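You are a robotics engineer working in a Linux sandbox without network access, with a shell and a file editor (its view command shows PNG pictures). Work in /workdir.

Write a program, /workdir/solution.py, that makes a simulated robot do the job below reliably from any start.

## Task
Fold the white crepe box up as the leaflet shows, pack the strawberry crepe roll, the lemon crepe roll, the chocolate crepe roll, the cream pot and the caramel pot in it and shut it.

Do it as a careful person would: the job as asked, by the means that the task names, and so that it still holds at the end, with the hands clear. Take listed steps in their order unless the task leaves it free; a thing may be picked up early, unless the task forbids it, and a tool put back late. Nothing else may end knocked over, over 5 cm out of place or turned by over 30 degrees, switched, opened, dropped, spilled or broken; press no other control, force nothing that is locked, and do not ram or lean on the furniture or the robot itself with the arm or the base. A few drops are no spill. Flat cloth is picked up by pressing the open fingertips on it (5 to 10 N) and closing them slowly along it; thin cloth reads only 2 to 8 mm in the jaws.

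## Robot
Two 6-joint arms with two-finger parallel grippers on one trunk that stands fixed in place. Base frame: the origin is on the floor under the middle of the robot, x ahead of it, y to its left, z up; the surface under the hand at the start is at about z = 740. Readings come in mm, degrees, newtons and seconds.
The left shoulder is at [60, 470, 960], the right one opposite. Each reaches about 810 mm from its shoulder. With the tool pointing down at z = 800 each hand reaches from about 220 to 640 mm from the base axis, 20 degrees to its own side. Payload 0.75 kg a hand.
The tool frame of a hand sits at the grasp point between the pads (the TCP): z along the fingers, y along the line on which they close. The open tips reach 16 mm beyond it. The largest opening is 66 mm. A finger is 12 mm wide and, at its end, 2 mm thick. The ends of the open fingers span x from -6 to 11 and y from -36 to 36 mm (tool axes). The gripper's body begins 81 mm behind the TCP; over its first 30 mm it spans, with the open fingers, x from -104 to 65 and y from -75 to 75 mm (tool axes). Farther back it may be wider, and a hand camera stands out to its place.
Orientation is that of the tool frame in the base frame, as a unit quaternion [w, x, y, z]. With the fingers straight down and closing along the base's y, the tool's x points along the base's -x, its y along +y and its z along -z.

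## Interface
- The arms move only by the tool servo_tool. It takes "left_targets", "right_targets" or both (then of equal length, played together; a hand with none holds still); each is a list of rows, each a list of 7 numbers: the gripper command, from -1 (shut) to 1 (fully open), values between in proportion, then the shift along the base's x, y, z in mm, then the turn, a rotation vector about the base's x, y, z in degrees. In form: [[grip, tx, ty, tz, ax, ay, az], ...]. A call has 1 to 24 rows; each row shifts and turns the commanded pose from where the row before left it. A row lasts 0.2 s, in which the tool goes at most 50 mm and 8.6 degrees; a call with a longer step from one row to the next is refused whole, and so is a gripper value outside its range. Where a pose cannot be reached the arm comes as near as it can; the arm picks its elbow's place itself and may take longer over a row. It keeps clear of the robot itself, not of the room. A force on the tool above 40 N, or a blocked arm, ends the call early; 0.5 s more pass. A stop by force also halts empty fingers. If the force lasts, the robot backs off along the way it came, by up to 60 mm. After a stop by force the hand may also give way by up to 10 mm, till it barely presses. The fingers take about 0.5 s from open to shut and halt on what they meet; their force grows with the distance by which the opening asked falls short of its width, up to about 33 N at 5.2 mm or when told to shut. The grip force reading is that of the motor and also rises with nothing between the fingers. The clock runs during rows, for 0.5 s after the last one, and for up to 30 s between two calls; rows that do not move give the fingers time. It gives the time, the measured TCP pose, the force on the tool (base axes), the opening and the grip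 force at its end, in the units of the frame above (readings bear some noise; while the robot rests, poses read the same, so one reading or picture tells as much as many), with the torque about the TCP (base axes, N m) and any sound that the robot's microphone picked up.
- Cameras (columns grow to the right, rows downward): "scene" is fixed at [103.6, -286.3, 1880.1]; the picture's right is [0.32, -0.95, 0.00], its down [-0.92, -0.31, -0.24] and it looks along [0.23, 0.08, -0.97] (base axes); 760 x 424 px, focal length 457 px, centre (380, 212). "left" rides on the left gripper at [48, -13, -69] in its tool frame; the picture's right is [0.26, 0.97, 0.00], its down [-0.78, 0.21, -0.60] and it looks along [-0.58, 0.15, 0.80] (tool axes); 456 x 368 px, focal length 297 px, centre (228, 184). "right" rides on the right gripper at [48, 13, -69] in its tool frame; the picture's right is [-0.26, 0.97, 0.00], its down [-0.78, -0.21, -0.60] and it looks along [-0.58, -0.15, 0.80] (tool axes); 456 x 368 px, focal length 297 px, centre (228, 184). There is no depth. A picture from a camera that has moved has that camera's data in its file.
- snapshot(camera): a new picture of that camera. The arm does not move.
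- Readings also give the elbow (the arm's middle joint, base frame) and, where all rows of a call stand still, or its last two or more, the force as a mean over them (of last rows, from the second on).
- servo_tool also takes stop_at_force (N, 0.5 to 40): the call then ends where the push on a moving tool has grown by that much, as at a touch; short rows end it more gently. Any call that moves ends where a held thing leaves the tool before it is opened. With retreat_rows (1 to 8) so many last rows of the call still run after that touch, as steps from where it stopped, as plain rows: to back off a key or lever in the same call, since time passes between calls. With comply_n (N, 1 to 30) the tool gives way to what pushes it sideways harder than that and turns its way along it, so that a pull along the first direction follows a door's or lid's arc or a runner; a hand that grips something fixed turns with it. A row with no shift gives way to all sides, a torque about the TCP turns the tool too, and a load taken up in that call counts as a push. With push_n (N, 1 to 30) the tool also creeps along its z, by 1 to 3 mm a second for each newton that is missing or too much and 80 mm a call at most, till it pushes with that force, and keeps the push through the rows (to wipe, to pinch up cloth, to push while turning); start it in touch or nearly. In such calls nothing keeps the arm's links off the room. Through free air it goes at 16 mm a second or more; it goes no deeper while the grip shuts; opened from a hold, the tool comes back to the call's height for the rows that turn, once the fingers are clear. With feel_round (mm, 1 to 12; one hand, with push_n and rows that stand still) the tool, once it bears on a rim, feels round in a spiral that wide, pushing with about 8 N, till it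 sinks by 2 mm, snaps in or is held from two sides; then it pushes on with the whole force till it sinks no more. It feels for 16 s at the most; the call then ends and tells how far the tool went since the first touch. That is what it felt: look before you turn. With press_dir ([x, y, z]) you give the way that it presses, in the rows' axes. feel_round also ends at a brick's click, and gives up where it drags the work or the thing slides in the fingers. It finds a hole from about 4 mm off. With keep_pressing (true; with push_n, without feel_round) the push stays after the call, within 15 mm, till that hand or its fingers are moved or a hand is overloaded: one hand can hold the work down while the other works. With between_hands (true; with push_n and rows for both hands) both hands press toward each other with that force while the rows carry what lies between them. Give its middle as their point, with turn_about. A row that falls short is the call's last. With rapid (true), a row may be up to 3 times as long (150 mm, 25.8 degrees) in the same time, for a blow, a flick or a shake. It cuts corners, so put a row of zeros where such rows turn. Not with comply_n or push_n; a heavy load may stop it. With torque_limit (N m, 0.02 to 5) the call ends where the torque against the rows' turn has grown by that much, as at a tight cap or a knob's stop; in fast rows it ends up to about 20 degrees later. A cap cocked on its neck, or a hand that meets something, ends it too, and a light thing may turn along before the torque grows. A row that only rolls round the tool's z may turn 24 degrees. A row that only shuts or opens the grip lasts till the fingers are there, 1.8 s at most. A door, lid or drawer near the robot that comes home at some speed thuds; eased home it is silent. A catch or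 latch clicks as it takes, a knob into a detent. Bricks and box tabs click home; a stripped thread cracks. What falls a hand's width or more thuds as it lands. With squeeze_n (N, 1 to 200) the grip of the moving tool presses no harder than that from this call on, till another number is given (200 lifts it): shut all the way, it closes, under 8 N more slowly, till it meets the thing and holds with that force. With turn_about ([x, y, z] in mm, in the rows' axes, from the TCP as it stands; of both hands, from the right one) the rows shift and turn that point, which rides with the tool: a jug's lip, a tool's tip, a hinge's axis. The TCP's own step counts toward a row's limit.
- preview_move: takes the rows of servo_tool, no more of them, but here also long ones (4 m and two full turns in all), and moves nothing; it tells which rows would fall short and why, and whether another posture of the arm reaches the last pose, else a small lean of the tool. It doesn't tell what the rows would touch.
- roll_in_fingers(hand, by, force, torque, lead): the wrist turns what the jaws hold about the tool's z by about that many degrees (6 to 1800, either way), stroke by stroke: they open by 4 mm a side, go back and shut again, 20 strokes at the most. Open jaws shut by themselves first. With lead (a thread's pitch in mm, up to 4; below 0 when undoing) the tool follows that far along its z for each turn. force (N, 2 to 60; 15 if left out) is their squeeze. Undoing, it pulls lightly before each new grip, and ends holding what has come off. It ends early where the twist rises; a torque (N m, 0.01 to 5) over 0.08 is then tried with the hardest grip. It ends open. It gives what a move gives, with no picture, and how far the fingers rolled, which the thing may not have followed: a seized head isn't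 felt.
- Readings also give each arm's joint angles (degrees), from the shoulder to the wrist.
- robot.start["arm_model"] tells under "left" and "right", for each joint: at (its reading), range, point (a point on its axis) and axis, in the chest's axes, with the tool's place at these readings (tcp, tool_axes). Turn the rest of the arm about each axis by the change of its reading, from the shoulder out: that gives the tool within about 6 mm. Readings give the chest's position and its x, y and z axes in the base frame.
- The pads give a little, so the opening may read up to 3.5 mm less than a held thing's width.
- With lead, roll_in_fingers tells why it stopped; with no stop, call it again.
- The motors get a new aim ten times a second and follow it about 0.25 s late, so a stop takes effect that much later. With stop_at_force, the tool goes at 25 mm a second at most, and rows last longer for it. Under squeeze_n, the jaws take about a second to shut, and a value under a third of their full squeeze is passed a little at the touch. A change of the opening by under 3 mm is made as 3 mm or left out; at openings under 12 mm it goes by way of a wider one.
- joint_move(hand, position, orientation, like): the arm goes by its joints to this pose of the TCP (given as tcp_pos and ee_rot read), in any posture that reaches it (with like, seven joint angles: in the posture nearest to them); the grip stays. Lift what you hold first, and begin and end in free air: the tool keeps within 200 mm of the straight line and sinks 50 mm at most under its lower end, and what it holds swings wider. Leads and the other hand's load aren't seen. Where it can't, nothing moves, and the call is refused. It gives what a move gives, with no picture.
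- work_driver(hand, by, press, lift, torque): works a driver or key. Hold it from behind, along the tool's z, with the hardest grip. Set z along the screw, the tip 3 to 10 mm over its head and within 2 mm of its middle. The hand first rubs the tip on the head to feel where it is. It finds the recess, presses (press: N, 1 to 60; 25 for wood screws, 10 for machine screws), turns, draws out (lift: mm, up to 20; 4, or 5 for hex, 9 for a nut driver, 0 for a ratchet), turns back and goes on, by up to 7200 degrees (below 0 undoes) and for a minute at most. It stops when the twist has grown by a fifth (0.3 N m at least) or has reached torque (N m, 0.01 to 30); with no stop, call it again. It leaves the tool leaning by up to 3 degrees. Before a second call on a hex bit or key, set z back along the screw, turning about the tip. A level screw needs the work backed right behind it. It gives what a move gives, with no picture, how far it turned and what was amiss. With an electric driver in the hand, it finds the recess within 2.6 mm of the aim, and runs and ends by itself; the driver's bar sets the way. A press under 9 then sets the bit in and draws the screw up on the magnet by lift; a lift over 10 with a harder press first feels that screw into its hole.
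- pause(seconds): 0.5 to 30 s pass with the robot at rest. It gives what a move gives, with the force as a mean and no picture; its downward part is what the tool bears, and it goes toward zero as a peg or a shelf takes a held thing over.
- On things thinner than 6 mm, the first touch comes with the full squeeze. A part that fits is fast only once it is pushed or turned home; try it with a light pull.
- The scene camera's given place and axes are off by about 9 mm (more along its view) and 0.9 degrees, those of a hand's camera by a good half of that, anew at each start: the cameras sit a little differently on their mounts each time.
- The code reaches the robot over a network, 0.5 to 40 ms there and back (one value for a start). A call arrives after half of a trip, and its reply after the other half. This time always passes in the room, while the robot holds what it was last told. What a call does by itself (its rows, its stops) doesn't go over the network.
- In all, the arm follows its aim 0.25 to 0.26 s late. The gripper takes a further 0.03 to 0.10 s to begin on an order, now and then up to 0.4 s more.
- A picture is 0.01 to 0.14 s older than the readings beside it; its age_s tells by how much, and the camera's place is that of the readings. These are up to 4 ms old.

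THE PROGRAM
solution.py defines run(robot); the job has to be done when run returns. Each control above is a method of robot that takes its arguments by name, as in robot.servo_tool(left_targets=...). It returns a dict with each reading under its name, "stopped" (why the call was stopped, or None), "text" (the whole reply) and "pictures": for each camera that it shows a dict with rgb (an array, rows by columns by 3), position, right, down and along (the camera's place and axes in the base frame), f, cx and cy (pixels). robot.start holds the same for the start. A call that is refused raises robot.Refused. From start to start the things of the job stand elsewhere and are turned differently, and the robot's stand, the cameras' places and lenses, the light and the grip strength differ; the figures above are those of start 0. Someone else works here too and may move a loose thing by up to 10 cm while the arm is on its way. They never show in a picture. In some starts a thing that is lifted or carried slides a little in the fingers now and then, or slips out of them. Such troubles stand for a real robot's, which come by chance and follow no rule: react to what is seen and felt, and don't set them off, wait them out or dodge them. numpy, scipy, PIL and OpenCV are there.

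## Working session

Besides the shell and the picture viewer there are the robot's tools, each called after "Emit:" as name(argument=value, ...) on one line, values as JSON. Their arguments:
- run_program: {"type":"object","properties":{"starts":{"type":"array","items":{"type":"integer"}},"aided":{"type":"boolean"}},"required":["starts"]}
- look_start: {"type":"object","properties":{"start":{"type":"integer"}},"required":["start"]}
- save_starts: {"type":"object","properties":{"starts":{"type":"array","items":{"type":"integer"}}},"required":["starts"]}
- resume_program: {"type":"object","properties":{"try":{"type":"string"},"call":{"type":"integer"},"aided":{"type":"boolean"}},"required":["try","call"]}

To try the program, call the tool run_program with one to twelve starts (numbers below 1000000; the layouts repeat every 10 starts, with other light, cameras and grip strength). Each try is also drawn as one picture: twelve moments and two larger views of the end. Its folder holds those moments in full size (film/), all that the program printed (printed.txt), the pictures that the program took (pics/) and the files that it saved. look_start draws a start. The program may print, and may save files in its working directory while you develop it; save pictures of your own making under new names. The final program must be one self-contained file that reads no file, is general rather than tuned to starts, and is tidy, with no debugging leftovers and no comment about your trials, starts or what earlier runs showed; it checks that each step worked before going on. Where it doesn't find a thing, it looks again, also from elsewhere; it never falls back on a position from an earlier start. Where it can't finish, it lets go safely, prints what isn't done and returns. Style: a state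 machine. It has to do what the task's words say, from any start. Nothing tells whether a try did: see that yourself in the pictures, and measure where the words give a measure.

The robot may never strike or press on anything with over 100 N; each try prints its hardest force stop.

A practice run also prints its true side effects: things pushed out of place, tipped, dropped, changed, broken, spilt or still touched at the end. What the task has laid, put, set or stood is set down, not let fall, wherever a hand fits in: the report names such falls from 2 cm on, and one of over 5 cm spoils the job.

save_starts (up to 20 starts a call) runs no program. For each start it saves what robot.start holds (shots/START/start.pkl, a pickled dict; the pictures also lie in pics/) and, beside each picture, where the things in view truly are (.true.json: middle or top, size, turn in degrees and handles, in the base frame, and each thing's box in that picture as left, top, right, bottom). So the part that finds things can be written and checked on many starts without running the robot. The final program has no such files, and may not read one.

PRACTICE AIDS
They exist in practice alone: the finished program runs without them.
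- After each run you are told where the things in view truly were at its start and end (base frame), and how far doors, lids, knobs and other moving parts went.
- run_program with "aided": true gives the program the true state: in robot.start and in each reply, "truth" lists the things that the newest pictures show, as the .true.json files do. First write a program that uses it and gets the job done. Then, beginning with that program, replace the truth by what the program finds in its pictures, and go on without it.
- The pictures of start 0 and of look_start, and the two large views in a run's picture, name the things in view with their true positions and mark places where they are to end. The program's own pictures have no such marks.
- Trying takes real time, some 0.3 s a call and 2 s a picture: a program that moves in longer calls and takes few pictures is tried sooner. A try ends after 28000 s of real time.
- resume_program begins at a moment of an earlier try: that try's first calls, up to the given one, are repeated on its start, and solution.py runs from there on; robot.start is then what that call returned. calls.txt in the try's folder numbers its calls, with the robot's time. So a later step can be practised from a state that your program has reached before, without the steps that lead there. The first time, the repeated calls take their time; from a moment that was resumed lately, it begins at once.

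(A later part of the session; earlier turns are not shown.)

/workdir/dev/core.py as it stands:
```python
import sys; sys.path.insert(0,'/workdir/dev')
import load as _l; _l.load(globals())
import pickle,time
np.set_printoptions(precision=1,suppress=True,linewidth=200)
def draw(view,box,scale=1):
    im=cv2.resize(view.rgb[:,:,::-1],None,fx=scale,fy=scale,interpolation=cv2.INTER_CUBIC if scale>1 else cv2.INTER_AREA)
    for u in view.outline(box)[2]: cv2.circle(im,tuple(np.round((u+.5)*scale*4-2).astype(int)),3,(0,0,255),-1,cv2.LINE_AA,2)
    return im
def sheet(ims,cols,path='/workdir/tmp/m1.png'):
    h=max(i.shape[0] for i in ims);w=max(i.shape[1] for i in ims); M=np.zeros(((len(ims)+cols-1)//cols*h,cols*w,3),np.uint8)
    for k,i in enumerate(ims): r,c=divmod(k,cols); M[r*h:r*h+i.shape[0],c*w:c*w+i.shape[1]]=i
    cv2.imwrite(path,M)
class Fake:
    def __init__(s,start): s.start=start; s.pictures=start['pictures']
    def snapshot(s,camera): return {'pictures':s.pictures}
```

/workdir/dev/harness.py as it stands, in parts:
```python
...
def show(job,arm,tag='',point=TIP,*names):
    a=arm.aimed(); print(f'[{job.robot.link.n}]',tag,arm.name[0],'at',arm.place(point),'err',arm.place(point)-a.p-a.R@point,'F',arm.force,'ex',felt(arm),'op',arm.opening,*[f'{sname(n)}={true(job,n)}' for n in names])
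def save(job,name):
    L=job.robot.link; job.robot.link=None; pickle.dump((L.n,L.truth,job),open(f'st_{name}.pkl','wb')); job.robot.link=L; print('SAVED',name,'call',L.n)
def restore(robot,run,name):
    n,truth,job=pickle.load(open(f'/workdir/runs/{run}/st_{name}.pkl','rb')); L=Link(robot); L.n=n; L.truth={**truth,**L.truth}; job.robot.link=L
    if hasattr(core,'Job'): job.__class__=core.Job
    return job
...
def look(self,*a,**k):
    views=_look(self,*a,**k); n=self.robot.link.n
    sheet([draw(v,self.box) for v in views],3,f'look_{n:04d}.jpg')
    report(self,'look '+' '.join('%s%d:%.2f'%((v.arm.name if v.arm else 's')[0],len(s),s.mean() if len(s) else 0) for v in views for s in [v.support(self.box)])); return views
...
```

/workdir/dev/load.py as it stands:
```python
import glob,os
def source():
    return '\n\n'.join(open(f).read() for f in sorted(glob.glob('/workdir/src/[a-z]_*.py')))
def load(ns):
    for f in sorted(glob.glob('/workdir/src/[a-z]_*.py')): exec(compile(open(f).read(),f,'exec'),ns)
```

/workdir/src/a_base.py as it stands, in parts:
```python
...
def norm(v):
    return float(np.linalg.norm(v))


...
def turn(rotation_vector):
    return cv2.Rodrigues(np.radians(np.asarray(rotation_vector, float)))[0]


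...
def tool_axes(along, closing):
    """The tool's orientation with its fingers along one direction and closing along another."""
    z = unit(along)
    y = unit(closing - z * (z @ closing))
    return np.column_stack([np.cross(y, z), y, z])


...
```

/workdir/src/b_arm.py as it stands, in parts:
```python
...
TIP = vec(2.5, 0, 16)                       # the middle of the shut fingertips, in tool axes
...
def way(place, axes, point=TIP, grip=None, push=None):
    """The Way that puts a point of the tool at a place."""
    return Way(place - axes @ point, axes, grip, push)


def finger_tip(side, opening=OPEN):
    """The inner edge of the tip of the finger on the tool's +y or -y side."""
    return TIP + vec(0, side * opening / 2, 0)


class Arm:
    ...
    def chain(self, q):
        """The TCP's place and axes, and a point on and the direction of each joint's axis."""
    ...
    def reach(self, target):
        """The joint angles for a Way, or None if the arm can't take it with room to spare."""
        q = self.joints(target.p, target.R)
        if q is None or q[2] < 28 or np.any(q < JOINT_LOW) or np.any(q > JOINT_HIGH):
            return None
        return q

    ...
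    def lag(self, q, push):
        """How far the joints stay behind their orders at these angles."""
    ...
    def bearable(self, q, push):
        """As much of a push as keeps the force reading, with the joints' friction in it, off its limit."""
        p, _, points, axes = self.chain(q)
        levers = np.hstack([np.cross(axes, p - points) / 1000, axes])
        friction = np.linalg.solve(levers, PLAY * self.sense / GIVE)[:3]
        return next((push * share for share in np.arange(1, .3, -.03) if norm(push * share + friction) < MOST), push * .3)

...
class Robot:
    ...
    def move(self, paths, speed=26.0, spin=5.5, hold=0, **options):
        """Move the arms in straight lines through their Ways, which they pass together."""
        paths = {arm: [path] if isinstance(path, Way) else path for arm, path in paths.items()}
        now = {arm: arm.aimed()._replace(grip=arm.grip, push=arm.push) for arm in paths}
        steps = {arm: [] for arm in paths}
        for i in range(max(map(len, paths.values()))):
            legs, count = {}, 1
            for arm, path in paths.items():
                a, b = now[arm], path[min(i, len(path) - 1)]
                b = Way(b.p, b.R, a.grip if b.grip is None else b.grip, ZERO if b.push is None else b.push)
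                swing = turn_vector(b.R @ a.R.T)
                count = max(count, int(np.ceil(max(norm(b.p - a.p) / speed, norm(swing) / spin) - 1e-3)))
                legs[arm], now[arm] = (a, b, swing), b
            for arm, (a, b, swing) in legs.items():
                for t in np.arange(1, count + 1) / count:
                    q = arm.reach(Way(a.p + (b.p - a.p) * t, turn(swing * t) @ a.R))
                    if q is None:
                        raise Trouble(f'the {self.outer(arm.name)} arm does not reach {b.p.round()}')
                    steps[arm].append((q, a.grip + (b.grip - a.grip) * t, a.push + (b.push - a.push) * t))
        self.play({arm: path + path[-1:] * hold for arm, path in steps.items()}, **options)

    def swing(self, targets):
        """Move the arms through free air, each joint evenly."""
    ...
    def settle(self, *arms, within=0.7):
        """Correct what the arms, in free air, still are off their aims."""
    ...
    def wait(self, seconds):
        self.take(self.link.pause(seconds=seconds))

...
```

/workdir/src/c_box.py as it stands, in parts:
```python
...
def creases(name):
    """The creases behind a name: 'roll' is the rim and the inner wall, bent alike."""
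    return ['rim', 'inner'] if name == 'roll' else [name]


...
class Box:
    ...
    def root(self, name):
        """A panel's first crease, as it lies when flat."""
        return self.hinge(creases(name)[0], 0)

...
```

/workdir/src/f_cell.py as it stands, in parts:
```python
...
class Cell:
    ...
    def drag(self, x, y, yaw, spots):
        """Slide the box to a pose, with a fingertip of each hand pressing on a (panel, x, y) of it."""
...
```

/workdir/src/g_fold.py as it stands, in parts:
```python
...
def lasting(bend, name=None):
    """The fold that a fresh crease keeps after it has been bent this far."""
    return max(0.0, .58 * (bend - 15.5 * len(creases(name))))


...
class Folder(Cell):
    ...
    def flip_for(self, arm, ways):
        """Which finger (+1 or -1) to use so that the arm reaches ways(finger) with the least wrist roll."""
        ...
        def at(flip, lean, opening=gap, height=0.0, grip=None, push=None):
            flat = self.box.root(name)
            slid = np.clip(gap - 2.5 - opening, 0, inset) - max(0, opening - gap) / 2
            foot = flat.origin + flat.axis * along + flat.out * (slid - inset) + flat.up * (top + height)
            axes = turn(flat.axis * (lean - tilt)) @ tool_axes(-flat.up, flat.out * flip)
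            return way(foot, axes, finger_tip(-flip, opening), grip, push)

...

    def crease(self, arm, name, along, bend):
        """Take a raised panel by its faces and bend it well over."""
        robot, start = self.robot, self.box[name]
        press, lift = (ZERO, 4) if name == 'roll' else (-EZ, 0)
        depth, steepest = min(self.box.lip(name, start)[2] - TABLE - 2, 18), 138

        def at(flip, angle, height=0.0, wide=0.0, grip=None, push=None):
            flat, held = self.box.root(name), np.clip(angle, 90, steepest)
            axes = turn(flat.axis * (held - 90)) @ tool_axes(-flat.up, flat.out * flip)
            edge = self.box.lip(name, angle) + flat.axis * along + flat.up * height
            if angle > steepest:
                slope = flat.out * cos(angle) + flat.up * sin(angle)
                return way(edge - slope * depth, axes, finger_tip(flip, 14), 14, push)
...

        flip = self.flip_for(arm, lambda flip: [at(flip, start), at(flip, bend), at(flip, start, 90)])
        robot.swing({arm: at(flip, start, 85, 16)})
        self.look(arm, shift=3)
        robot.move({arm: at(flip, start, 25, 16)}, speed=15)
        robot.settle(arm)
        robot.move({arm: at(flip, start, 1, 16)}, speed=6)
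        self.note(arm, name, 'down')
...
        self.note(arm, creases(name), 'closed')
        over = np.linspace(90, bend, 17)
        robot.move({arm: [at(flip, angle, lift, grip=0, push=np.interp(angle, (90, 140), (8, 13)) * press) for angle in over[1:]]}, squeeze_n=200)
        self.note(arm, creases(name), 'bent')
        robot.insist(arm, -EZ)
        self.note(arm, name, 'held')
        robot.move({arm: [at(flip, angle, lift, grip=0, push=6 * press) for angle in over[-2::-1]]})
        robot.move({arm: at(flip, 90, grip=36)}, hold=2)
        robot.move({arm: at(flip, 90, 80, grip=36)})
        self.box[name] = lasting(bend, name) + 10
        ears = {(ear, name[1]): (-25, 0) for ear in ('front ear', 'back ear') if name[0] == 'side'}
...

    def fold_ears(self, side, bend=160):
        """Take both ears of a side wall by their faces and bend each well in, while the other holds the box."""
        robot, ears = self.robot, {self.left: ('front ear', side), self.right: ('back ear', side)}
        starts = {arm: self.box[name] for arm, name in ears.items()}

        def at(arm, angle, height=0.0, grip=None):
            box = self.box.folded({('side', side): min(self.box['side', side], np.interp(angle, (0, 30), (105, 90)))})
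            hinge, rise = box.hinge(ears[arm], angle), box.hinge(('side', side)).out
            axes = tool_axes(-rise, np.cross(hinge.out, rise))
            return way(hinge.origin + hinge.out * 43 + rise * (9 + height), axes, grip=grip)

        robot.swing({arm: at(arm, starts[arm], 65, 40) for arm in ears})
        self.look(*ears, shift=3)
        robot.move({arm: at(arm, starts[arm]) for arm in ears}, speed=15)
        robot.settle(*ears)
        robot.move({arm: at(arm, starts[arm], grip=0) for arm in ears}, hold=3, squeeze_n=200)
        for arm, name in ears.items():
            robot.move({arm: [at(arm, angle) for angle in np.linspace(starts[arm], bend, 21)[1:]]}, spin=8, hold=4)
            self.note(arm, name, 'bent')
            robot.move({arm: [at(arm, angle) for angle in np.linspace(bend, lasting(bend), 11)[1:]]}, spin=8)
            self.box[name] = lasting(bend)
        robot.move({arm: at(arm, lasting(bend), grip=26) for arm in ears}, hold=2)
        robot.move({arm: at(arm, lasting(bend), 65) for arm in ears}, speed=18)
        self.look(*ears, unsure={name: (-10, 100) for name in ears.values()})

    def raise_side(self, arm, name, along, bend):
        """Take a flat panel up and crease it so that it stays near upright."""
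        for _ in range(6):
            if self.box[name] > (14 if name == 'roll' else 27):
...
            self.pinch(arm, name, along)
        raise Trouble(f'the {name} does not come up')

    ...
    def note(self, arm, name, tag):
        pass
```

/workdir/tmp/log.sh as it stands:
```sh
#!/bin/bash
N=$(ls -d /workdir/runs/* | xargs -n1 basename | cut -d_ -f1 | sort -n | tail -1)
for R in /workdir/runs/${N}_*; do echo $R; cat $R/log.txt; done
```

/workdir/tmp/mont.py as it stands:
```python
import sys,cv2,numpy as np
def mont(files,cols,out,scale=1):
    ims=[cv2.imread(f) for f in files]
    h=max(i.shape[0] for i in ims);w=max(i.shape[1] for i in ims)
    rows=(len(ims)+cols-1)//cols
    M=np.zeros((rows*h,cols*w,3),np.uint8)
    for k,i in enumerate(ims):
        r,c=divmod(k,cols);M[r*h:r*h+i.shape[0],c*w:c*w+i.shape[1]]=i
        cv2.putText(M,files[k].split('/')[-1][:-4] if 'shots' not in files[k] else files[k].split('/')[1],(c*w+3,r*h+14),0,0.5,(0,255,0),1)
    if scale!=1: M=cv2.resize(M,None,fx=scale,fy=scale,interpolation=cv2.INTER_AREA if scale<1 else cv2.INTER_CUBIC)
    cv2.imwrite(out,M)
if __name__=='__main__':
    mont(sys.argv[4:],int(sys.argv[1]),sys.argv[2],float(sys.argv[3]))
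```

```bash
cd /workdir; tmp/log.sh | grep -vE "landed|squeezed" | cut -c1-200
```

```text
/workdir/runs/056_start3
[41 t57] look l116:0.98 box [411.7  99.3   2.3] [410.0, 101.0, 741.0] -177.0  
[48] rolled l at [290.7 167.2 763.3] err [-4.7  0.5 -0.9] F [-6.8  4.7 24. ] ex [  4.1  -3.1 -23.7] op 49.6 sN=50.2
[52 t76] look l115:1.00 box [413.5  99.1   2.4] [412.0, 100.0, 741.0] -178.0  sN=20/19
[59] rolled l at [297.7 165.7 762.7] err [-1.3 -0.7 -1.1] F [-6.1  3.7 15.9] ex [  0.9  -0.2 -19.4] op 44.8 sN=69.7
[63 t96] look l115:0.93 box [415.7  98.8   1.9] [414.0, 100.0, 741.0] -178.0  sN=31/31
[65 t97] look l124:0.95 box [415.1  98.8   1.9] [414.0, 100.0, 741.0] -178.0  sN=31/31
[68] down l at [283.2 167.1 751.4] err [0.1 0.5 0.8] F [ 1.1 -0.9  2.6] ex [-0.1 -0.   0. ] op 52.5 sN=30.8
[69] closed l at [306.5 168.  771.7] err [-4.7  0.5 -4.8] F [-4.8  2.4  7.6] ex [-3.6  6.9  8.5] op 10.2 sN=52.6
[70] bent l at [340.7 170.2 751.1] err [-5.9  1.6 -2.1] F [-6.3  5.1 17.4] ex [ 2.7 -1.1 -9.1] op 15.0 sN=138.3
[70] held l at [340.7 170.2 751.1] err [-5.9  1.6 -2.1] F [-6.3  5.1 17.4] ex [ 2.7 -1.1 -9.1] op 15.0 sN=138.3
!! 71 ['stopped in row 3 (left hand): the held thing left the tool; the commanded pose is now the measured one']
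le "/workdir/src/g_fold.py", line 145, in raise_side
    return self.crease(arm, name, along, bend)
           ~~~~~~~~~~~^^^^^^^^^^^^^^^^^^^^^^^^
  File "/workdir/src/g_fold.py", line 109, in crease
    robot.move({arm: [at(flip, angle, lift, grip=0, push=6 * press) for angle in over[-2::-1]]})
    ~~~~~~~~~~^^^^^^^^^^^^^^^^^^^^^^^^^^^^^^^^^^^^^^^^^^^^^^^^^^^^^^^^^^^^^^^^^^^^^^^^^^^^^^^^^^
  File "/workdir/src/b_arm.py", line 221, in move
    self.play({arm: path + path[-1:] * hold for arm, path in steps.items()}, **options)
    ~~~~~~~~~^^^^^^^^^^^^^^^^^^^^^^^^^^^^^^^^^^^^^^^^^^^^^^^^^^^^^^^^^^^^^^^^^^^^^^^^^^
  File "/workdir/src/b_arm.py", line 200, in play
    raise (Slipped if 'left the tool' in why else Trouble)(f'the move was stopped: {why}')
core.Slipped: the move was stopped: stopped in row 3 (left hand): the held thing left the tool; the commanded pose is now the measured one
```

```bash
cd /workdir; python3 - <<'E'
s=open('src/g_fold.py').read()
s=s.replace("- TABLE - 2, 18), 138","- TABLE - 2, 22), 138")
s=s.replace("""        robot.move({arm: [at(flip, angle, 0, -7, push=8 * press) for angle in np.linspace(start, 90, 12)]}, hold=1, squeeze_n=16)
""","""        half = max(start, 45)
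        robot.move({arm: [at(flip, angle, 0, -7, push=8 * press) for angle in np.linspace(start, half, 5)]}, squeeze_n=18)
        self.note(arm, creases(name), 'half')
        robot.move({arm: [at(flip, angle, 0, -7, push=8 * press) for angle in np.linspace(half, 90, 9)]}, hold=1, squeeze_n=200)
""")
s=s.replace("for angle in over[1:]]}, squeeze_n=200)","for angle in over[1:]]})")
s=s.replace("""        robot.move({arm: [at(flip, angle, lift, grip=0, push=6 * press) for angle in over[-2::-1]]})
        robot.move({arm: at(flip, 90, grip=36)}, hold=2)
""","""        robot.move({arm: [at(flip, angle, lift, grip=14, push=5 * press) for angle in over[-2::-1]]})
        robot.move({arm: at(flip, 90, grip=36)}, hold=1)
""")
s=s.replace("(8, 13)) * press","(10, 16)) * press")
open('src/g_fold.py','w').write(s)
E
```

```text
(no output)
```

Emit:
resume_program(try="038_start3", call=39, aided=true)

```text
start 3: the program ran to its end; ended at 138 s after 48 calls; force stops 0; side effects: takeaway is still touched; picture: runs/057_start3/film.png
truly, at the start (base frame, mm): white crepe box middle [446.0, 94.0, 741.0], turned -174.0 degrees; strawberry crepe roll middle [510.0, 460.0, 750.0], turned 2.0 degrees; white crepe box inside top [446.0, 93.0, 743.0], turned -174.0 degrees; lemon crepe roll middle [376.0, 347.0, 750.0], turned 18.0 degrees; chocolate crepe roll middle [641.0, -338.0, 750.0], turned 161.0 degrees; cream pot middle [482.0, -394.0, 750.0], turned 10.0 degrees; caramel pot middle [545.0, -498.0, 750.0], turned -169.0 degrees; white crepe box right side middle [319.0, 81.0, 741.0], turned to 0.0 degrees (shut 90.0, open 0.0); white crepe box right back ear middle [332.0, -51.0, 741.0], turned to 0.0 degrees (shut 90.0, open 0.0);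 white crepe box right lid wing middle [356.0, -181.0, 741.0], turned to 0.0 degrees (shut 90.0, open 0.0); white crepe box right front ear middle [305.0, 213.0, 741.0], turned to -0.0 degrees (shut 90.0, open 0.0); white crepe box back wall middle [460.0, -38.0, 741.0], turned to -0.0 degrees (shut 90.0, open 0.0); white crepe box front wall middle [433.0, 227.0, 741.0], turned to -0.0 degrees (shut 90.0, open 0.0); white crepe box lid middle [473.0, -166.0, 741.0], turned to 0.0 degrees (shut 90.0, open 0.0); white crepe box wall top middle [430.0, 257.0, 741.0], turned to -0.0 degrees (shut 90.0, open 0.0); white crepe box inner wall middle [427.0, 286.0, 741.0], turned to 0.0 degrees (shut 90.0, open 0.0)
truly, at the end (base frame, mm): white crepe box middle [429.0, 97.0, 741.0], turned -180.0 degrees; strawberry crepe roll middle [510.0, 460.0, 750.0], turned 2.0 degrees; white crepe box inside top [429.0, 95.0, 743.0], turned -180.0 degrees; lemon crepe roll middle [375.0, 349.0, 750.0], turned 17.0 degrees; chocolate crepe roll middle [641.0, -338.0, 750.0], turned 161.0 degrees; cream pot middle [482.0, -394.0, 750.0], turned 10.0 degrees; caramel pot middle [545.0, -498.0, 750.0], turned -169.0 degrees; white crepe box left front ear middle [556.0, 230.0, 744.0], turned to 0.1 degrees (shut 90.0, open 0.0); white crepe box left side middle [557.0, 98.0, 744.0], turned to 4.9 degrees (shut 90.0, open 0.0); white crepe box front wall middle [428.0, 230.0, 742.0], turned to 0.1 degrees (shut 90.0, open 0.0); white crepe box wall top middle [428.0, 260.0, 742.0], turned to -0.0 degrees (shut 90.0, open 0.0); white crepe box inner wall middle [428.0, 290.0, 742.0], turned to -0.0 degrees (shut 90.0, open 0.0); white crepe box left back ear middle [558.0, -35.0,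 744.0], turned to 0.2 degrees (shut 90.0, open 0.0); white crepe box right front ear middle [317.0, 229.0, 766.0], turned to -1.1 degrees (shut 90.0, open 0.0); white crepe box back wall middle [430.0, -36.0, 742.0], turned to 0.0 degrees (shut 90.0, open 0.0); white crepe box right side middle [319.0, 96.0, 767.0], turned to 70.9 degrees (shut 90.0, open 0.0)
truly, parts that move: white crepe box right side turns from 90 (shut) to 0 (open) degrees: 0 at the start, 0 to 136.3 on the way, 70.9 at the end; white crepe box right back ear turns from 90 (shut) to 0 (open) degrees: 0 at the start, -3.2 to 0 on the way, -1.2 at the end; white crepe box right lid wing turns from 90 (shut) to 0 (open) degrees: 0 at the start, 0 to 0.1 on the way, 0.1 at the end; white crepe box right front ear turns from 90 (shut) to 0 (open) degrees: -0 at the start, -3.2 to -0 on the way, -1.1 at the end; white crepe box back wall turns from 90 (shut) to 0 (open) degrees: -0 at the start, -0 to -0 on the way, 0 at the end; white crepe box front wall turns from 90 (shut) to 0 (open) degrees: -0 at the start, -0 to 0.2 on the way, 0.1 at the end; white crepe box lid turns from 90 (shut) to 0 (open) degrees: 0 at the start, 0 to 0 on the way, -0 at the end; white crepe box wall top turns from 90 (shut) to 0 (open) degrees: -0 at the start, -0 to -0 on the way, -0 at the end
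ABORTED
```

```bash
cd /workdir; tmp/log.sh | grep -vE "landed|squeezed" | cut -c1-200
```

```text
/workdir/runs/057_start3
[41 t57] look l116:0.98 box [411.7  99.3   2.3] [410.0, 101.0, 741.0] -177.0  
[48] rolled l at [290.1 168.  763.5] err [-5.4  1.3 -0.6] F [-6.3  3.5 22.8] ex [  5.6  -4.5 -21.8] op 49.3 sN=50.7
[52 t76] look l115:1.00 box [413.2  98.3   2.2] [411.0, 99.0, 741.0] -178.0  sN=21/20
[59] rolled l at [295.2 171.2 761.9] err [-0.2  5.3  0.3] F [-5.3  4.8 22.2] ex [  0.8  -2.4 -11.8] op 44.8 sN=71.3
[63 t98] look l115:0.94 box [413.3  98.4   2.2] [412.0, 99.0, 741.0] -178.0  sN=34/33
[65 t99] look l121:0.94 box [413.4  98.    2.1] [412.0, 99.0, 741.0] -178.0  sN=33/33
[69] down l at [283.6 167.9 750.8] err [-0.2  2.5  2.1] F [ 1.  -1.4  3.8] ex [ 1.4 -2.9 -3.6] op 55.0 sN=32.9
[70] half l at [282.3 170.4 756.4] err [-1.7  5.1  0.5] F [-2.1  3.2  1.9] ex [  3.4  -5.7 -12.6] op 23.0 sN=45.0
[71] closed l at [303.3 168.1 771. ] err [-5.9  1.8 -1.5] F [-8.2  7.  11.7] ex [ 1.8  0.2 -3. ] op 1.9 sN=89.4
[72] bent l at [329.9 169.8 750.4] err [-11.1   2.4  -1. ] F [-13.3   8.2  19.9] ex [  9.3  -6.3 -15.1] op 14.4 sN=136.3
[72] held l at [329.9 169.8 750.4] err [-11.1   2.4  -1. ] F [-13.3   8.2  19.9] ex [  9.3  -6.3 -15.1] op 14.4 sN=136.3
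[76 t117] look l137:0.86 box [421.9  96.1   1.2] [422.0, 97.0, 741.0] -179.0  sN=73/71 feN=-25/-1 beN=-9/-1
SAVED creased-1 call 76
[78 t120] look l103:1.00 box [424.7  94.1   1.1] [422.0, 97.0, 741.0] -179.0  sN=73/71 feN=-25/-1 beN=-9/-1
[85] rolled l at [535.8 169.8 759.5] err [-2.2  1.4 -4.3] F [-7.9  2.8 31. ] ex [ 14.6  -8.8 -37.2] op 44.2 sF=4.9
orkdir/src/g_fold.py", line 74, in pinch
    robot.move({arm: at(flip, back, arm.opening, 5, arm.opening + 9)}, hold=1, squeeze_n=200)
    ~~~~~~~~~~^^^^^^^^^^^^^^^^^^^^^^^^^^^^^^^^^^^^^^^^^^^^^^^^^^^^^^^^^^^^^^^^^^^^^^^^^^^^^^^
  File "/workdir/src/b_arm.py", line 221, in move
    self.play({arm: path + path[-1:] * hold for arm, path in steps.items()}, **options)
    ~~~~~~~~~^^^^^^^^^^^^^^^^^^^^^^^^^^^^^^^^^^^^^^^^^^^^^^^^^^^^^^^^^^^^^^^^^^^^^^^^^^
  File "/workdir/src/b_arm.py", line 192, in play
    reply = self.link.servo_tool(**rows, **options)
  File "/workdir/dev/harness.py", line 14, in g
    rep=f(**kw); s.n+=1; extra=s.note(rep)
           ~~~~~~~~~~~~^^
Refused: row 1 steps farther than a row can; nothing moved
```

```bash
cd /workdir; tmp/log.sh | grep -E "^\[(4[678]|5[789]|8[2-9])\]|!!" | cut -c1-200; grep -E "landed|squeezed|rolled|look" runs/048_start3/log.txt | cut -c1-170
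```

```text
[46] landed l at [284.8 169.2 741. ] err [-0.5  2.9  0.4] F [-2.1  3.1 32.5] ex [  3.4  -5.1 -27.2] op 65.3 sN=0.1
[47] squeezed l at [286.2 169.3 741.3] err [0.8 3.  0.7] F [-4.5  5.  30.9] ex [  1.3  -3.4 -23.8] op 62.7 sN=0.1
[48] rolled l at [290.1 168.  763.5] err [-5.4  1.3 -0.6] F [-6.3  3.5 22.8] ex [  5.6  -4.5 -21.8] op 49.3 sN=50.7
[57] landed l at [283.7 171.9 741.7] err [-4.7  6.3  0.3] F [-5.9  6.6 32.8] ex [  0.8  -0.8 -17.9] op 65.6 sN=20.0
[58] squeezed l at [288.9 172.2 741.8] err [0.5 6.6 0.4] F [ 0.3  2.7 28.4] ex [ -4.1   2.8 -12.9] op 55.0 sN=20.0
[59] rolled l at [295.2 171.2 761.9] err [-0.2  5.3  0.3] F [-5.3  4.8 22.2] ex [  0.8  -2.4 -11.8] op 44.8 sN=71.3
[83] landed l at [548.4 168.9 741.6] err [1.6 0.3 1. ] F [-7.2  3.9 10.3] ex [ -0.5   0.  -10.3] op 65.9 sF=0.3
[84] squeezed l at [548.4 168.9 741.7] err [1.7 0.3 1.1] F [-7.3  4.6 12.3] ex [  2.1  -1.6 -13.3] op 60.5 sF=0.3
[85] rolled l at [535.8 169.8 759.5] err [-2.2  1.4 -4.3] F [-7.9  2.8 31. ] ex [ 14.6  -8.8 -37.2] op 44.2 sF=4.9
[41 t57] look l116:0.98 box [411.6  99.5   2.3] [410.0, 101.0, 741.0] -177.0  
[45] landed l at [281.7 169.  741. ] err [-1.6  2.7  0.5] rot [0.3 0.1 0.4] F [-4.5  3.  25.6] op 65.0 sN=0.1
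[46] squeezed l at [284.4 169.2 741.2] err [-0.9  2.8  0.1] rot [0.6 0.1 0.4] F [-7.4  8.8 33. ] op 59.5 sN=0.0
[48] rolled l at [288.5 168.3 757.9] err [-0.4  1.8  1.2] rot [ 0.5 -0.1 -0.1] F [-7.1  8.2 28.7] op 56.0 sN=36.5
[52 t71] look l115:1.00 box [415.5  97.9   1.8] [414.0, 99.0, 741.0] -178.0  sN=12/11
[56] landed l at [286.1 168.3 741.8] err [-1.7  2.3  0.4] rot [0.6 0.  0.5] F [-0.6  2.9 21.6] op 65.6 sN=10.7
[57] squeezed l at [289.4 168.5 741.7] err [-0.8  2.4 -0.2] rot [ 1.  -0.   0.5] F [-8.3 10.9 32.1] op 58.6 sN=10.8
[59] rolled l at [296.1 167.2 762.9] err [-2.2  0.9  0. ] rot [ 0.7 -0.1 -1. ] F [-6.5  5.1 23.8] op 48.6 sN=60.1
[63 t86] look l117:0.95 box [417.9  96.9   1.7] [417.0, 98.0, 741.0] -178.0  sN=26/26
[67] landed l at [292.4 168.9 741.9] err [0.8 3.7 0.5] rot [0.5 0.  0.8] F [-4.6  4.9 25.9] op 62.4 sN=25.6
[68] squeezed l at [298.2 169.3 742. ] err [3.5 4.  0. ] rot [ 0.4 -0.1  0.7] F [-5.8  8.9 27.9] op 51.2 sN=32.1
[70] rolled l at [306.5 168.6 757. ] err [ 8.6  3.1 -0.9] rot [-0.4 -1.3  0.7] F [ 0.1  3.1 21.8] op 41.0 sN=82.2
[74 t100] look l115:0.92 box [419.4  96.    1.4] [418.0, 97.0, 742.0] -178.0  sN=38/39
[76 t101] look l117:0.93 box [418.6  95.9   1.5] [418.0, 97.0, 742.0] -178.0  sN=39/39
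[87 t137] look l121:0.87 box [412.8  99.8   2.3] [413.0, 102.0, 742.0] -178.0  sN=83/81 feN=-0/-1 beN=0/-1 sF=-0/1
[89 t139] look l103:1.00 box [415.8  98.3   2.3] [413.0, 102.0, 742.0] -178.0  sN=83/81 feN=-0/-1 beN=0/-1 sF=0/1
[93] landed l at [536.5 176.7 742.1] err [-1.8  1.3  1.6] rot [ 0.1  0.5 -0.1] F [-8.   4.8 19.8] op 64.6 sF=1.3
[94] squeezed l at [536.5 177.8 742.1] err [ 0.2  2.5 -0.1] rot [0.  0.1 0.2] F [ 2.3 -0.3  1.8] op 49.6 sF=0.8
[96] rolled l at [531.5 178.  753.7] err [-3.2  2.7 -1.7] rot [0.8 0.9 0.5] F [ 0.8 -1.4 26.5] op 43.8 sF=0.1
[100 t153] look l101:1.00 box [409.8  97.1   3.3] [408.0, 100.0, 741.0] -177.0  sN=83/81 feN=-0/-1 beN=0/-1 sF=2/0
[104] landed l at [530.9 178.3 741.6] err [-0.1  2.   1.1] rot [ 0.3 -0.2  0.2] F [-9.6  6.1 23.4] op 64.6 sF=0.0
[105] squeezed l at [530.7 178.6 742.2] err [1.8 2.5 0.5] rot [-0.2 -0.4 -0. ] F [-5.5  3.6  3.7] op 49.0 sF=0.8
[107] rolled l at [526.  178.9 754.1] err [-1.1  2.9 -0.6] rot [0.  0.6 0.2] F [ 2.4 -2.  22.8] op 43.8 sF=0.0
[111 t167] look l105:1.00 box [405.2  95.2   4.2] [403.0, 99.0, 741.0] -176.0  sN=83/81 feN=-0/-1 beN=0/-1 sF=2/0
[115] landed l at [523.3 176.6 741.9] err [-1.9  0.4  1.3] rot [0.5 0.4 0.2] F [-10.7   6.5  24.2] op 64.6 sF=0.0
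[116] squeezed l at [523.3 177.6 741.7] err [ 0.2  1.5 -0.3] rot [-0.2 -0.2  0.1] F [12.5 -6.6 13.3] op 58.9 sF=-0.0
[118] rolled l at [516.7 176.6 754.3] err [-3.1  0.8 -3.2] rot [0.7 0.7 0.1] F [ 0.  -2.4 25.9] op 44.2 sF=3.9
[122 t181] look l97:1.00 box [406.8  93.7   4.1] [405.0, 98.0, 741.0] -176.0  sN=83/81 feN=-0/-1 beN=0/-1 sF=6/4
[126] landed l at [525.8 174.7 742. ] err [-1.1  0.1  0.6] rot [-0.1  0.7 -0.4] F [-5.2  2.5 20.1] op 65.9 sF=3.9
[127] squeezed l at [524.3 174.7 742.1] err [-0.4  0.3 -0. ] rot [-0.4  0.6 -0.4] F [ 3.9 -1.7 12.6] op 63.4 sF=4.3
[129] rolled l at [517.1 176.1 762.9] err [ 3.3  2.5 -1.9] rot [-0.1  0.   0.8] F [ 3.8 -2.1 26.6] op 49.6 sF=53.0
[133 t196] look l105:1.00 box [404.8  93.6   4.3] [402.0, 98.0, 742.0] -176.0  sN=83/80 feN=-0/-1 beN=0/-1 sF=22/21
[135 t197] look l108:1.00 box [404.3  94.8   4.3] [402.0, 98.0, 742.0] -176.0  sN=83/80 feN=-0/-1 beN=0/-1 sF=23/21
[146 t234] look l125:0.84 box [409.3  92.1   3.9] [403.0, 95.0, 742.0] -176.0  sN=83/80 beN=0/-1 sF=90/87 feF=0/-10 beF=0/-10
```

```bash
cd /workdir; cat > tmp/t3.py <<'E'
import sys; sys.path.insert(0,'/workdir/dev')
from core import *
a=Arm('left')
for p in [(285,170),(370,275),(480,180),(480,270),(520,175),(548,169),(450,300)]:
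    w=way(vec(*p,742),tool_axes(-EZ,EX),TIP); q=a.reach(w)
    if q is None: w=way(vec(*p,742),tool_axes(-EZ,-EX),TIP); q=a.reach(w)
    q0=a.reach(w._replace(p=w.p+EZ*5)); a.sense=np.clip((q-q0)/.08,-1,1)
    P,_,pts,ax=a.chain(q); lev=np.hstack([np.cross(ax,P-pts)/1000,ax]); fr=np.linalg.solve(lev,PLAY*a.sense/GIVE)[:3]
    C=np.column_stack([a.chain(q+a.lag(q,e)-a.lag(q,ZERO))[0]-P for e in np.eye(3)])
    print(p,q,a.sense,'friction',fr,'bear',a.bearable(q,-27*EZ),'C',C[:,2].round(2).tolist())
E
python3 tmp/t3.py
```

```text
(285, 170) [ 53.4  28.3 114.3  -0.   37.5 -36.6] [ 0.  1.  0.  0. -1. -0.] friction [  3.1  -4.1 -10.3] bear [ -0.   -0.  -23.8] C [0.34, -0.46, 0.64]
(370, 275) [ 32.5  27.2 116.5  -0.   36.3 -57.5] [ 0.  1.  0.  0. -1.  0.] friction [  4.3  -2.7 -10.5] bear [ -0.   -0.  -23.8] C [0.47, -0.3, 0.61]
(480, 180) [ 34.9  47.   75.9  -0.   57.1 -55.1] [ 0.  1.  0.  0. -1.  0.] friction [ 6.3 -4.4 -7.6] bear [ -0.   -0.  -26.2] C [0.58, -0.41, 1.19]
(480, 270) [ 25.7  39.8  90.6  -0.   49.6 -64.3] [ 0.  1.  0.  0. -1.  0.] friction [ 5.8 -2.8 -8.3] bear [ -0.   -0.  -25.4] C [0.61, -0.29, 0.99]
(520, 175) [ 32.9  54.   61.8  -0.   64.2 -57.1] [ 0.  1.  0.  0. -1.  0.] friction [ 8.1 -5.2 -7.1] bear [ -0.   -0.  -26.2] C [0.61, -0.4, 1.37]
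(548, 169) [ 31.9  60.7  48.1  -0.   71.1 -58.1] [ 0.  1.  0.  0. -1.  0.] friction [11.  -6.8 -6.8] bear [ -0.   -0.  -25.4] C [0.62, -0.39, 1.51]
(450, 300) [ 23.9  34.4 101.7  -0.   43.9 -66.1] [ 0.  1.  0.  0. -1.  0.] friction [ 5.2 -2.3 -9.1] bear [ -0.   -0.  -25.4] C [0.58, -0.26, 0.83]
```

```bash
cd /workdir; python3 - <<'E'
s=open('src/b_arm.py').read()
s=s.replace("max(norm(b.p - a.p) / speed, norm(swing) / spin) - 1e-3","max(norm(b.p - a.p) / speed + norm(b.push - a.push) / 12, norm(swing) / spin) - 1e-3")
open('src/b_arm.py','w').write(s)
E
cat > solution.py <<'E'
import sys; sys.path.insert(0,'/workdir/dev')
from harness import *
@experiment
def run(robot):
    j=restore(robot,'057_start3','creased-1'); r=j.robot; L,R=r.arms
    np.set_printoptions(precision=2)
    for x,y in ((535,170),(480,200)):
        at=lambda h,push=None: way(vec(x,y,743.2+h),tool_axes(-EZ,EX),TIP,0,push)
        if L.reach(at(0)) is None or abs(L.reach(at(0))[5])>120: at=lambda h,push=None: way(vec(x,y,743.2+h),tool_axes(-EZ,-EX),TIP,0,push)
        r.swing({L:at(70)}); r.move({L:at(9)},speed=15); r.settle(L); show(j,L,'above'); print(L.trim,L.sense)
        for f in (0,5,10,13,16,19,22,25):
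            r.move({L:at(-1,-f*EZ)},speed=2.5); show(j,L,'push %d'%f); print('    ',L.aim+L.lag(L.aim,L.bearable(L.aim,L.push))-L.read-L.offset, L.sense)
        r.wait(2); show(j,L,'later')
        r.move({L:at(70)})
E
```

```text
(no output)
```

Emit:
resume_program(try="057_start3", call=76, aided=true)

```text
start 3: the program ran to its end; ended at 148 s after 28 calls; force stops 0; side effects: none; picture: runs/058_start3/film.png
truly, at the start (base frame, mm): white crepe box middle [446.0, 94.0, 741.0], turned -174.0 degrees; strawberry crepe roll middle [510.0, 460.0, 750.0], turned 2.0 degrees; white crepe box inside top [446.0, 93.0, 743.0], turned -174.0 degrees; lemon crepe roll middle [376.0, 347.0, 750.0], turned 18.0 degrees; chocolate crepe roll middle [641.0, -338.0, 750.0], turned 161.0 degrees; cream pot middle [482.0, -394.0, 750.0], turned 10.0 degrees; caramel pot middle [545.0, -498.0, 750.0], turned -169.0 degrees; white crepe box right side middle [319.0, 81.0, 741.0], turned to 0.0 degrees (shut 90.0, open 0.0); white crepe box right back ear middle [332.0, -51.0, 741.0], turned to 0.0 degrees (shut 90.0, open 0.0); white crepe box right lid wing middle [356.0, -181.0, 741.0], turned to 0.0 degrees (shut 90.0, open 0.0); white crepe box right front ear middle [305.0, 213.0, 741.0], turned to -0.0 degrees (shut 90.0, open 0.0); white crepe box back wall middle [460.0, -38.0, 741.0], turned to -0.0 degrees (shut 90.0, open 0.0); white crepe box front wall middle [433.0, 227.0, 741.0], turned to -0.0 degrees (shut 90.0, open 0.0); white crepe box lid middle [473.0, -166.0, 741.0], turned to 0.0 degrees (shut 90.0, open 0.0); white crepe box wall top middle [430.0, 257.0, 741.0], turned to -0.0 degrees (shut 90.0, open 0.0); white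 crepe box inner wall middle [427.0, 286.0, 741.0], turned to 0.0 degrees (shut 90.0, open 0.0)
truly, at the end (base frame, mm): white crepe box middle [415.0, 102.0, 742.0], turned -178.0 degrees; strawberry crepe roll middle [510.0, 460.0, 750.0], turned 2.0 degrees; white crepe box inside top [415.0, 100.0, 743.0], turned -178.0 degrees; lemon crepe roll middle [375.0, 349.0, 750.0], turned 17.0 degrees; chocolate crepe roll middle [641.0, -338.0, 750.0], turned 161.0 degrees; cream pot middle [482.0, -394.0, 750.0], turned 10.0 degrees; caramel pot middle [545.0, -498.0, 750.0], turned -169.0 degrees; white crepe box front wall middle [409.0, 235.0, 742.0], turned to 0.1 degrees (shut 90.0, open 0.0); white crepe box wall top middle [408.0, 265.0, 742.0], turned to -0.0 degrees (shut 90.0, open 0.0); white crepe box left side middle [543.0, 107.0, 742.0], turned to 0.0 degrees (shut 90.0, open 0.0); white crepe box inner wall middle [407.0, 294.0, 742.0], turned to -0.0 degrees (shut 90.0, open 0.0); white crepe box right front ear middle [299.0, 230.0, 766.0], turned to -1.1 degrees (shut 90.0, open 0.0); white crepe box right side middle [304.0, 97.0, 767.0], turned to 70.9 degrees (shut 90.0, open 0.0); white crepe box left back ear middle [548.0, -26.0, 742.0], turned to 0.2 degrees (shut 90.0, open 0.0); white crepe box back wall middle [420.0, -32.0, 742.0], turned to -0.0 degrees (shut 90.0, open 0.0); white crepe box right back ear middle [309.0, -35.0, 766.0], turned to -1.1 degrees (shut 90.0, open 0.0)
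truly, parts that move: white crepe box right side turns from 90 (shut) to 0 (open) degrees: 0 at the start, 0 to 136.3 on the way, 70.9 at the end; white crepe box right back ear turns from 90 (shut) to 0 (open) degrees: 0 at the start, -3.2 to 0 on the way, -1.1 at the end; white crepe box right lid wing turns from 90 (shut) to 0 (open) degrees: 0 at the start, 0 to 0.1 on the way, 0.1 at the end; white crepe box right front ear turns from 90 (shut) to 0 (open) degrees: -0 at the start, -3.2 to -0 on the way, -1.1 at the end; white crepe box back wall turns from 90 (shut) to 0 (open) degrees: -0 at the start, -0.1 to -0 on the way, -0 at the end; white crepe box front wall turns from 90 (shut) to 0 (open) degrees: -0 at the start, -0 to 0.2 on the way, 0.1 at the end; white crepe box lid turns from 90 (shut) to 0 (open) degrees: 0 at the start, 0 to 0 on the way, -0 at the end; white crepe box wall top turns from 90 (shut) to 0 (open) degrees: -0 at the start, -0 to -0 on the way, -0 at the end
```

```bash
cd /workdir; tmp/log.sh | cut -c1-200
```

```text
/workdir/runs/058_start3
[80] above l at [536.32 170.77 752.84] err [1.32 0.77 0.64] F [-10.    7.4   2.3] ex [ 0.53 -0.66 -1.62] op 0.0
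[-0.07  0.53 -0.52 -0.37  0.18  0.13] [-1.  1. -1. -1.  1. -1.]
[81] push 0 l at [539.63 171.12 747.42] err [4.63 1.12 5.22] F [ 2.4 -1.2  3. ] ex [-5.01  2.42  1.18] op 0.0
     [ 0.04  0.44 -1.46 -0.26  0.43  0.1 ] [-1.    1.   -0.66 -1.   -1.   -1.  ]
[82] push 5 l at [537.58 172.58 743.31] err [2.58 2.58 1.11] F [-6.6  4.3  6.1] ex [-4.17  1.86 -1.61] op 0.0
     [ 0.04  0.7  -1.34 -0.24  0.36  0.25] [-1.    1.   -0.66 -1.   -1.   -1.  ]
[83] push 10 l at [537.68 172.58 743.21] err [2.68 2.58 1.01] F [-5.   2.8 12.7] ex [-4.14  1.83 -6.74] op 0.0
     [ 0.05  1.26 -1.01 -0.24  0.35  0.26] [-1.    1.   -0.66 -1.   -1.   -1.  ]
[84] push 13 l at [537.79 172.61 743.09] err [2.79 2.61 0.89] F [ 2.4 -2.4 16.7] ex [-4.54  2.11 -9.34] op 0.0
     [ 0.02  1.6  -0.83 -0.12  0.38  0.17] [-1.    1.   -0.66 -1.   -1.   -1.  ]
[85] push 16 l at [537.79 172.71 743.09] err [2.79 2.71 0.89] F [ 1.2 -1.8 20.6] ex [ -4.66   2.16 -12.16] op 0.0
     [ 0.02  1.97 -0.69 -0.12  0.4   0.18] [-1.    1.   -0.66 -1.   -1.   -1.  ]
[86] push 19 l at [537.78 172.68 743.11] err [2.78 2.68 0.91] F [ 2.7 -2.5 23. ] ex [ -4.23   1.85 -15.68] op 0.0
     [ 0.06  2.3  -0.46 -0.24  0.35  0.27] [-1.    1.   -0.66 -1.   -1.   -1.  ]
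[87] push 22 l at [537.83 172.7  743.1 ] err [2.83 2.7  0.9 ] F [ 7.4 -4.1 22. ] ex [ -6.66   3.42 -12.62] op 0.0
     [ 0.03  2.39 -0.73 -0.15  0.61  0.19] [-1.    1.   -0.66 -1.   -1.   -1.  ]
[88] push 25 l at [537.83 172.8  743.1 ] err [2.83 2.8  0.9 ] F [ 6.8 -5.3 22.8] ex [ -6.77   3.47 -12.74] op 0.0
     [ 0.04  2.43 -0.74 -0.15  0.62  0.2 ] [-1.    1.   -0.66 -1.   -1.   -1.  ]
[89] later l at [537.83 172.8  743.1 ] err [2.83 2.8  0.9 ] F [ 6.3 -3.6 22.2] ex [ -6.77   3.47 -12.74] op 0.0
[94] above l at [481.62 201.48 750.58] err [ 1.62  1.48 -1.62] F [ 9.4 -6.7 -4.1] ex [-4.03  1.78  4.54] op 0.0
[-0.17  0.65 -0.67  0.03 -0.02  0.21] [-1. -1.  1. -1. -1.  1.]
[95] push 0 l at [479.68 204.16 743.12] err [-0.32  4.16  0.92] F [-7.1  5.1  7. ] ex [ 0.31 -1.27  1.29] op 0.0
     [ 0.07  0.54 -1.38 -0.14 -0.17  0.35] [-1.    1.    0.98 -1.   -1.    1.  ]
[96] push 5 l at [480.25 203.84 743.13] err [0.25 3.84 0.93] F [-4.1  2.7 13. ] ex [-2.27  0.36 -0.98] op 0.0
     [ 0.09  1.1  -1.18 -0.19  0.09  0.4 ] [-1.    1.    0.98 -1.   -1.    1.  ]
[97] push 10 l at [480.3  203.87 743.02] err [0.3  3.87 0.82] F [ 0.3 -1.4 20.2] ex [-4.3   1.71 -3.26] op 0.0
     [ 0.06  1.69 -1.08 -0.08  0.31  0.29] [-1.    1.    0.98 -1.   -1.    1.  ]
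[98] push 13 l at [480.22 203.89 743.11] err [0.22 3.89 0.91] F [-8.8  5.6 22.2] ex [ -0.99  -0.41 -10.58] op 0.0
     [ 0.04  1.89 -0.67 -0.03 -0.05  0.25] [-1.    1.    0.98 -1.   -1.    1.  ]
[99] push 16 l at [480.32 203.99 743.01] err [0.32 3.99 0.81] F [-5.   1.8 25.6] ex [ -1.12  -0.37 -13.44] op 0.0
     [ 0.05  2.19 -0.51 -0.03 -0.05  0.27] [-1.    1.    0.98 -1.   -1.    1.  ]
[100] push 19 l at [480.32 203.99 743.01] err [0.32 3.99 0.81] F [-2.   1.1 27.9] ex [ -1.12  -0.37 -16.44] op 0.0
     [ 0.05  2.5  -0.35 -0.03 -0.05  0.27] [-1.    1.    0.98 -1.   -1.    1.  ]
[101] push 22 l at [480.32 203.99 743.11] err [0.32 3.99 0.91] F [-2.9  2.1 29.3] ex [ -0.99  -0.45 -19.64] op 0.0
     [ 0.05  2.83 -0.2  -0.03 -0.06  0.27] [-1.    1.    0.98 -1.   -1.    1.  ]
[102] push 25 l at [480.43 204.02 743.  ] err [0.43 4.02 0.8 ] F [-1.6  1.  33.3] ex [ -1.35  -0.19 -22.19] op 0.0
     [ 0.01  3.13 -0.04  0.11 -0.02  0.15] [-1.    1.    0.98 -1.   -1.    1.  ]
[103] later l at [480.43 204.02 743.  ] err [0.43 4.02 0.8 ] F [-1.3  1.9 35.6] ex [ -1.35  -0.19 -22.19] op 0.0
```

```bash
cd /workdir; ls runs | head -12; ls runs/00[1-4]*/pics | head -70; ls pics | head
```

```text
002_start1
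003_start7
004_start7
005_start22
005_start7
006_start7
007_start7
008_start1
009_start1
010_start1
011_start1
012_start1
runs/002_start1/pics:
000_left.json
000_left.png
000_right.json
000_right.png
000_scene.json
000_scene.png

runs/003_start7/pics:
000_left.json
000_left.png
000_right.json
000_right.png
000_scene.json
000_scene.png
002_scene.json
002_scene.png
004_left.json
004_left.png
006_left.json
006_left.png
009_left.json
009_left.png
011_left.json
011_left.png
013_left.json
013_left.png

runs/004_start7/pics:
000_left.json
000_left.png
000_right.json
000_right.png
000_scene.json
000_scene.png
002_scene.json
002_scene.png
007_left.json
007_left.png
035_right.json
035_right.png
036_scene.json
036_scene.png
038_right.json
038_right.png
040_right.json
040_right.png
041_left.json
041_left.png
044_right.json
044_right.png
071_right.json
071_right.png
072_left.json
072_left.png
```

```bash
cd /workdir; python3 tmp/mont.py 3 tmp/m1.png 1 runs/003_start7/pics/0{04,06,09,11,13}_left.png
```

```text
(no output)
```

View /workdir/tmp/m1.png

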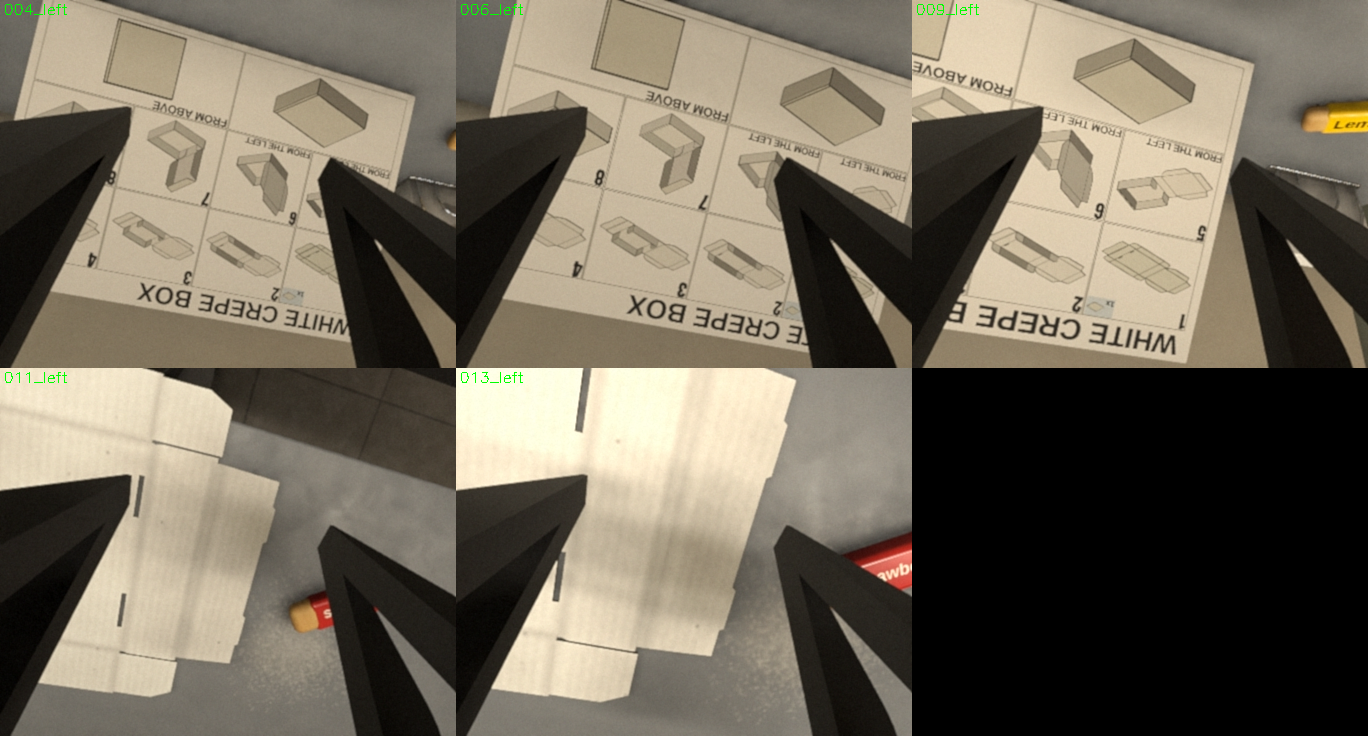

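```bash
cd /workdir; python3 - <<'E'
s=open('src/g_fold.py').read()
a=s.index("    def crease(self"); b=s.index("    def fold_ears")
s=s[:a]+'''    def crease(self, arm, name, along, bend, seconds):
        """Take a raised panel by its faces, bend it well over and hold it there."""
        robot, start = self.robot, self.box[name]
        press, lift = (ZERO, 4) if name == 'roll' else (-EZ, 0)
        depth = min(self.box.lip(name, start)[2] - TABLE - 2, self.box.lip(name, 90)[2] - TABLE - 22)

        def at(flip, angle, height=0.0, wide=0.0, grip=None, push=None):
            flat = self.box.root(name)
            axes = turn(flat.axis * max(0, angle - 90)) @ tool_axes(-flat.up, flat.out * flip)
            edge = self.box.lip(name, angle) + flat.axis * along + flat.up * height
            slant = min(angle, 90)
            opening = (depth * cos(slant) + CARD) / sin(slant)
            return way(edge, axes, finger_tip(flip, opening) - EZ * depth, opening + wide if grip is None else grip, push)

        flip = self.flip_for(arm, lambda flip: [at(flip, start), at(flip, bend), at(flip, start, 90)])
        robot.swing({arm: at(flip, start, 85, 16)})
        self.look(arm, shift=3)
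        robot.move({arm: at(flip, start, 25, 16)}, speed=15)
        robot.settle(arm)
        robot.move({arm: at(flip, start, 1, 16)}, speed=6)
        half = max(start, 45)
        robot.move({arm: [at(flip, angle, 0, -7, push=8 * press) for angle in np.linspace(start, half, 5)]}, squeeze_n=18)
        robot.move({arm: [at(flip, angle, 0, -7, push=8 * press) for angle in np.linspace(half, 90, 9)]}, hold=1, squeeze_n=200)
        self.note(arm, creases(name), 'closed')
        over = np.linspace(90, bend, 13)
        robot.move({arm: [at(flip, angle, lift, grip=0, push=np.interp(angle, (90, bend), (8, 15)) * press) for angle in over[1:]]})
        self.note(arm, creases(name), 'bent')
        for span in seconds:
            robot.wait(span)
        self.note(arm, name, 'held')
        robot.move({arm: [at(flip, angle, lift, grip=0, push=5 * press) for angle in over[-2::-1]]})
        robot.move({arm: at(flip, 90, grip=36)}, hold=2)
        robot.move({arm: at(flip, 90, 80, grip=36)})
        self.box[name] = lasting(bend, name) + 10
        self.look(arm, unsure={name: (start, 105)})

'''+s[b:]
s=s.replace("def raise_side(self, arm, name, along, bend):","def raise_side(self, arm, name, along, bend, seconds):").replace("self.crease(arm, name, along, bend)","self.crease(arm, name, along, bend, seconds)")
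open('src/g_fold.py','w').write(s)
E
cat > solution.py <<'E'
import sys; sys.path.insert(0,'/workdir/dev')
from harness import *
@experiment
def run(robot):
    j=restore(robot,'057_start3','creased-1'); r=j.robot; L,R=r.arms
    j.box['front ear',NEAR]=j.box['back ear',NEAR]=0
    j.crease(L,('side',NEAR),72,142,[30,10])
    j.drag(365,140,0,{L:('base',0,30),R:('lid',0,-260)}); j.look(L,R,shift=10); save(j,'B')
    j.raise_side(L,('side',FAR),-72,141,[30]); save(j,'creased')
    j.raise_side(L,'roll',-18,138,[2]); save(j,'roll')
    j.drag(372,0,0,{L:('base',0,30),R:('lid',0,-260)}); j.look(L,R,shift=10); save(j,'placed2')
    j.fold_ears(NEAR); j.fold_ears(FAR); save(j,'ears')
E
```

```text
(no output)
```

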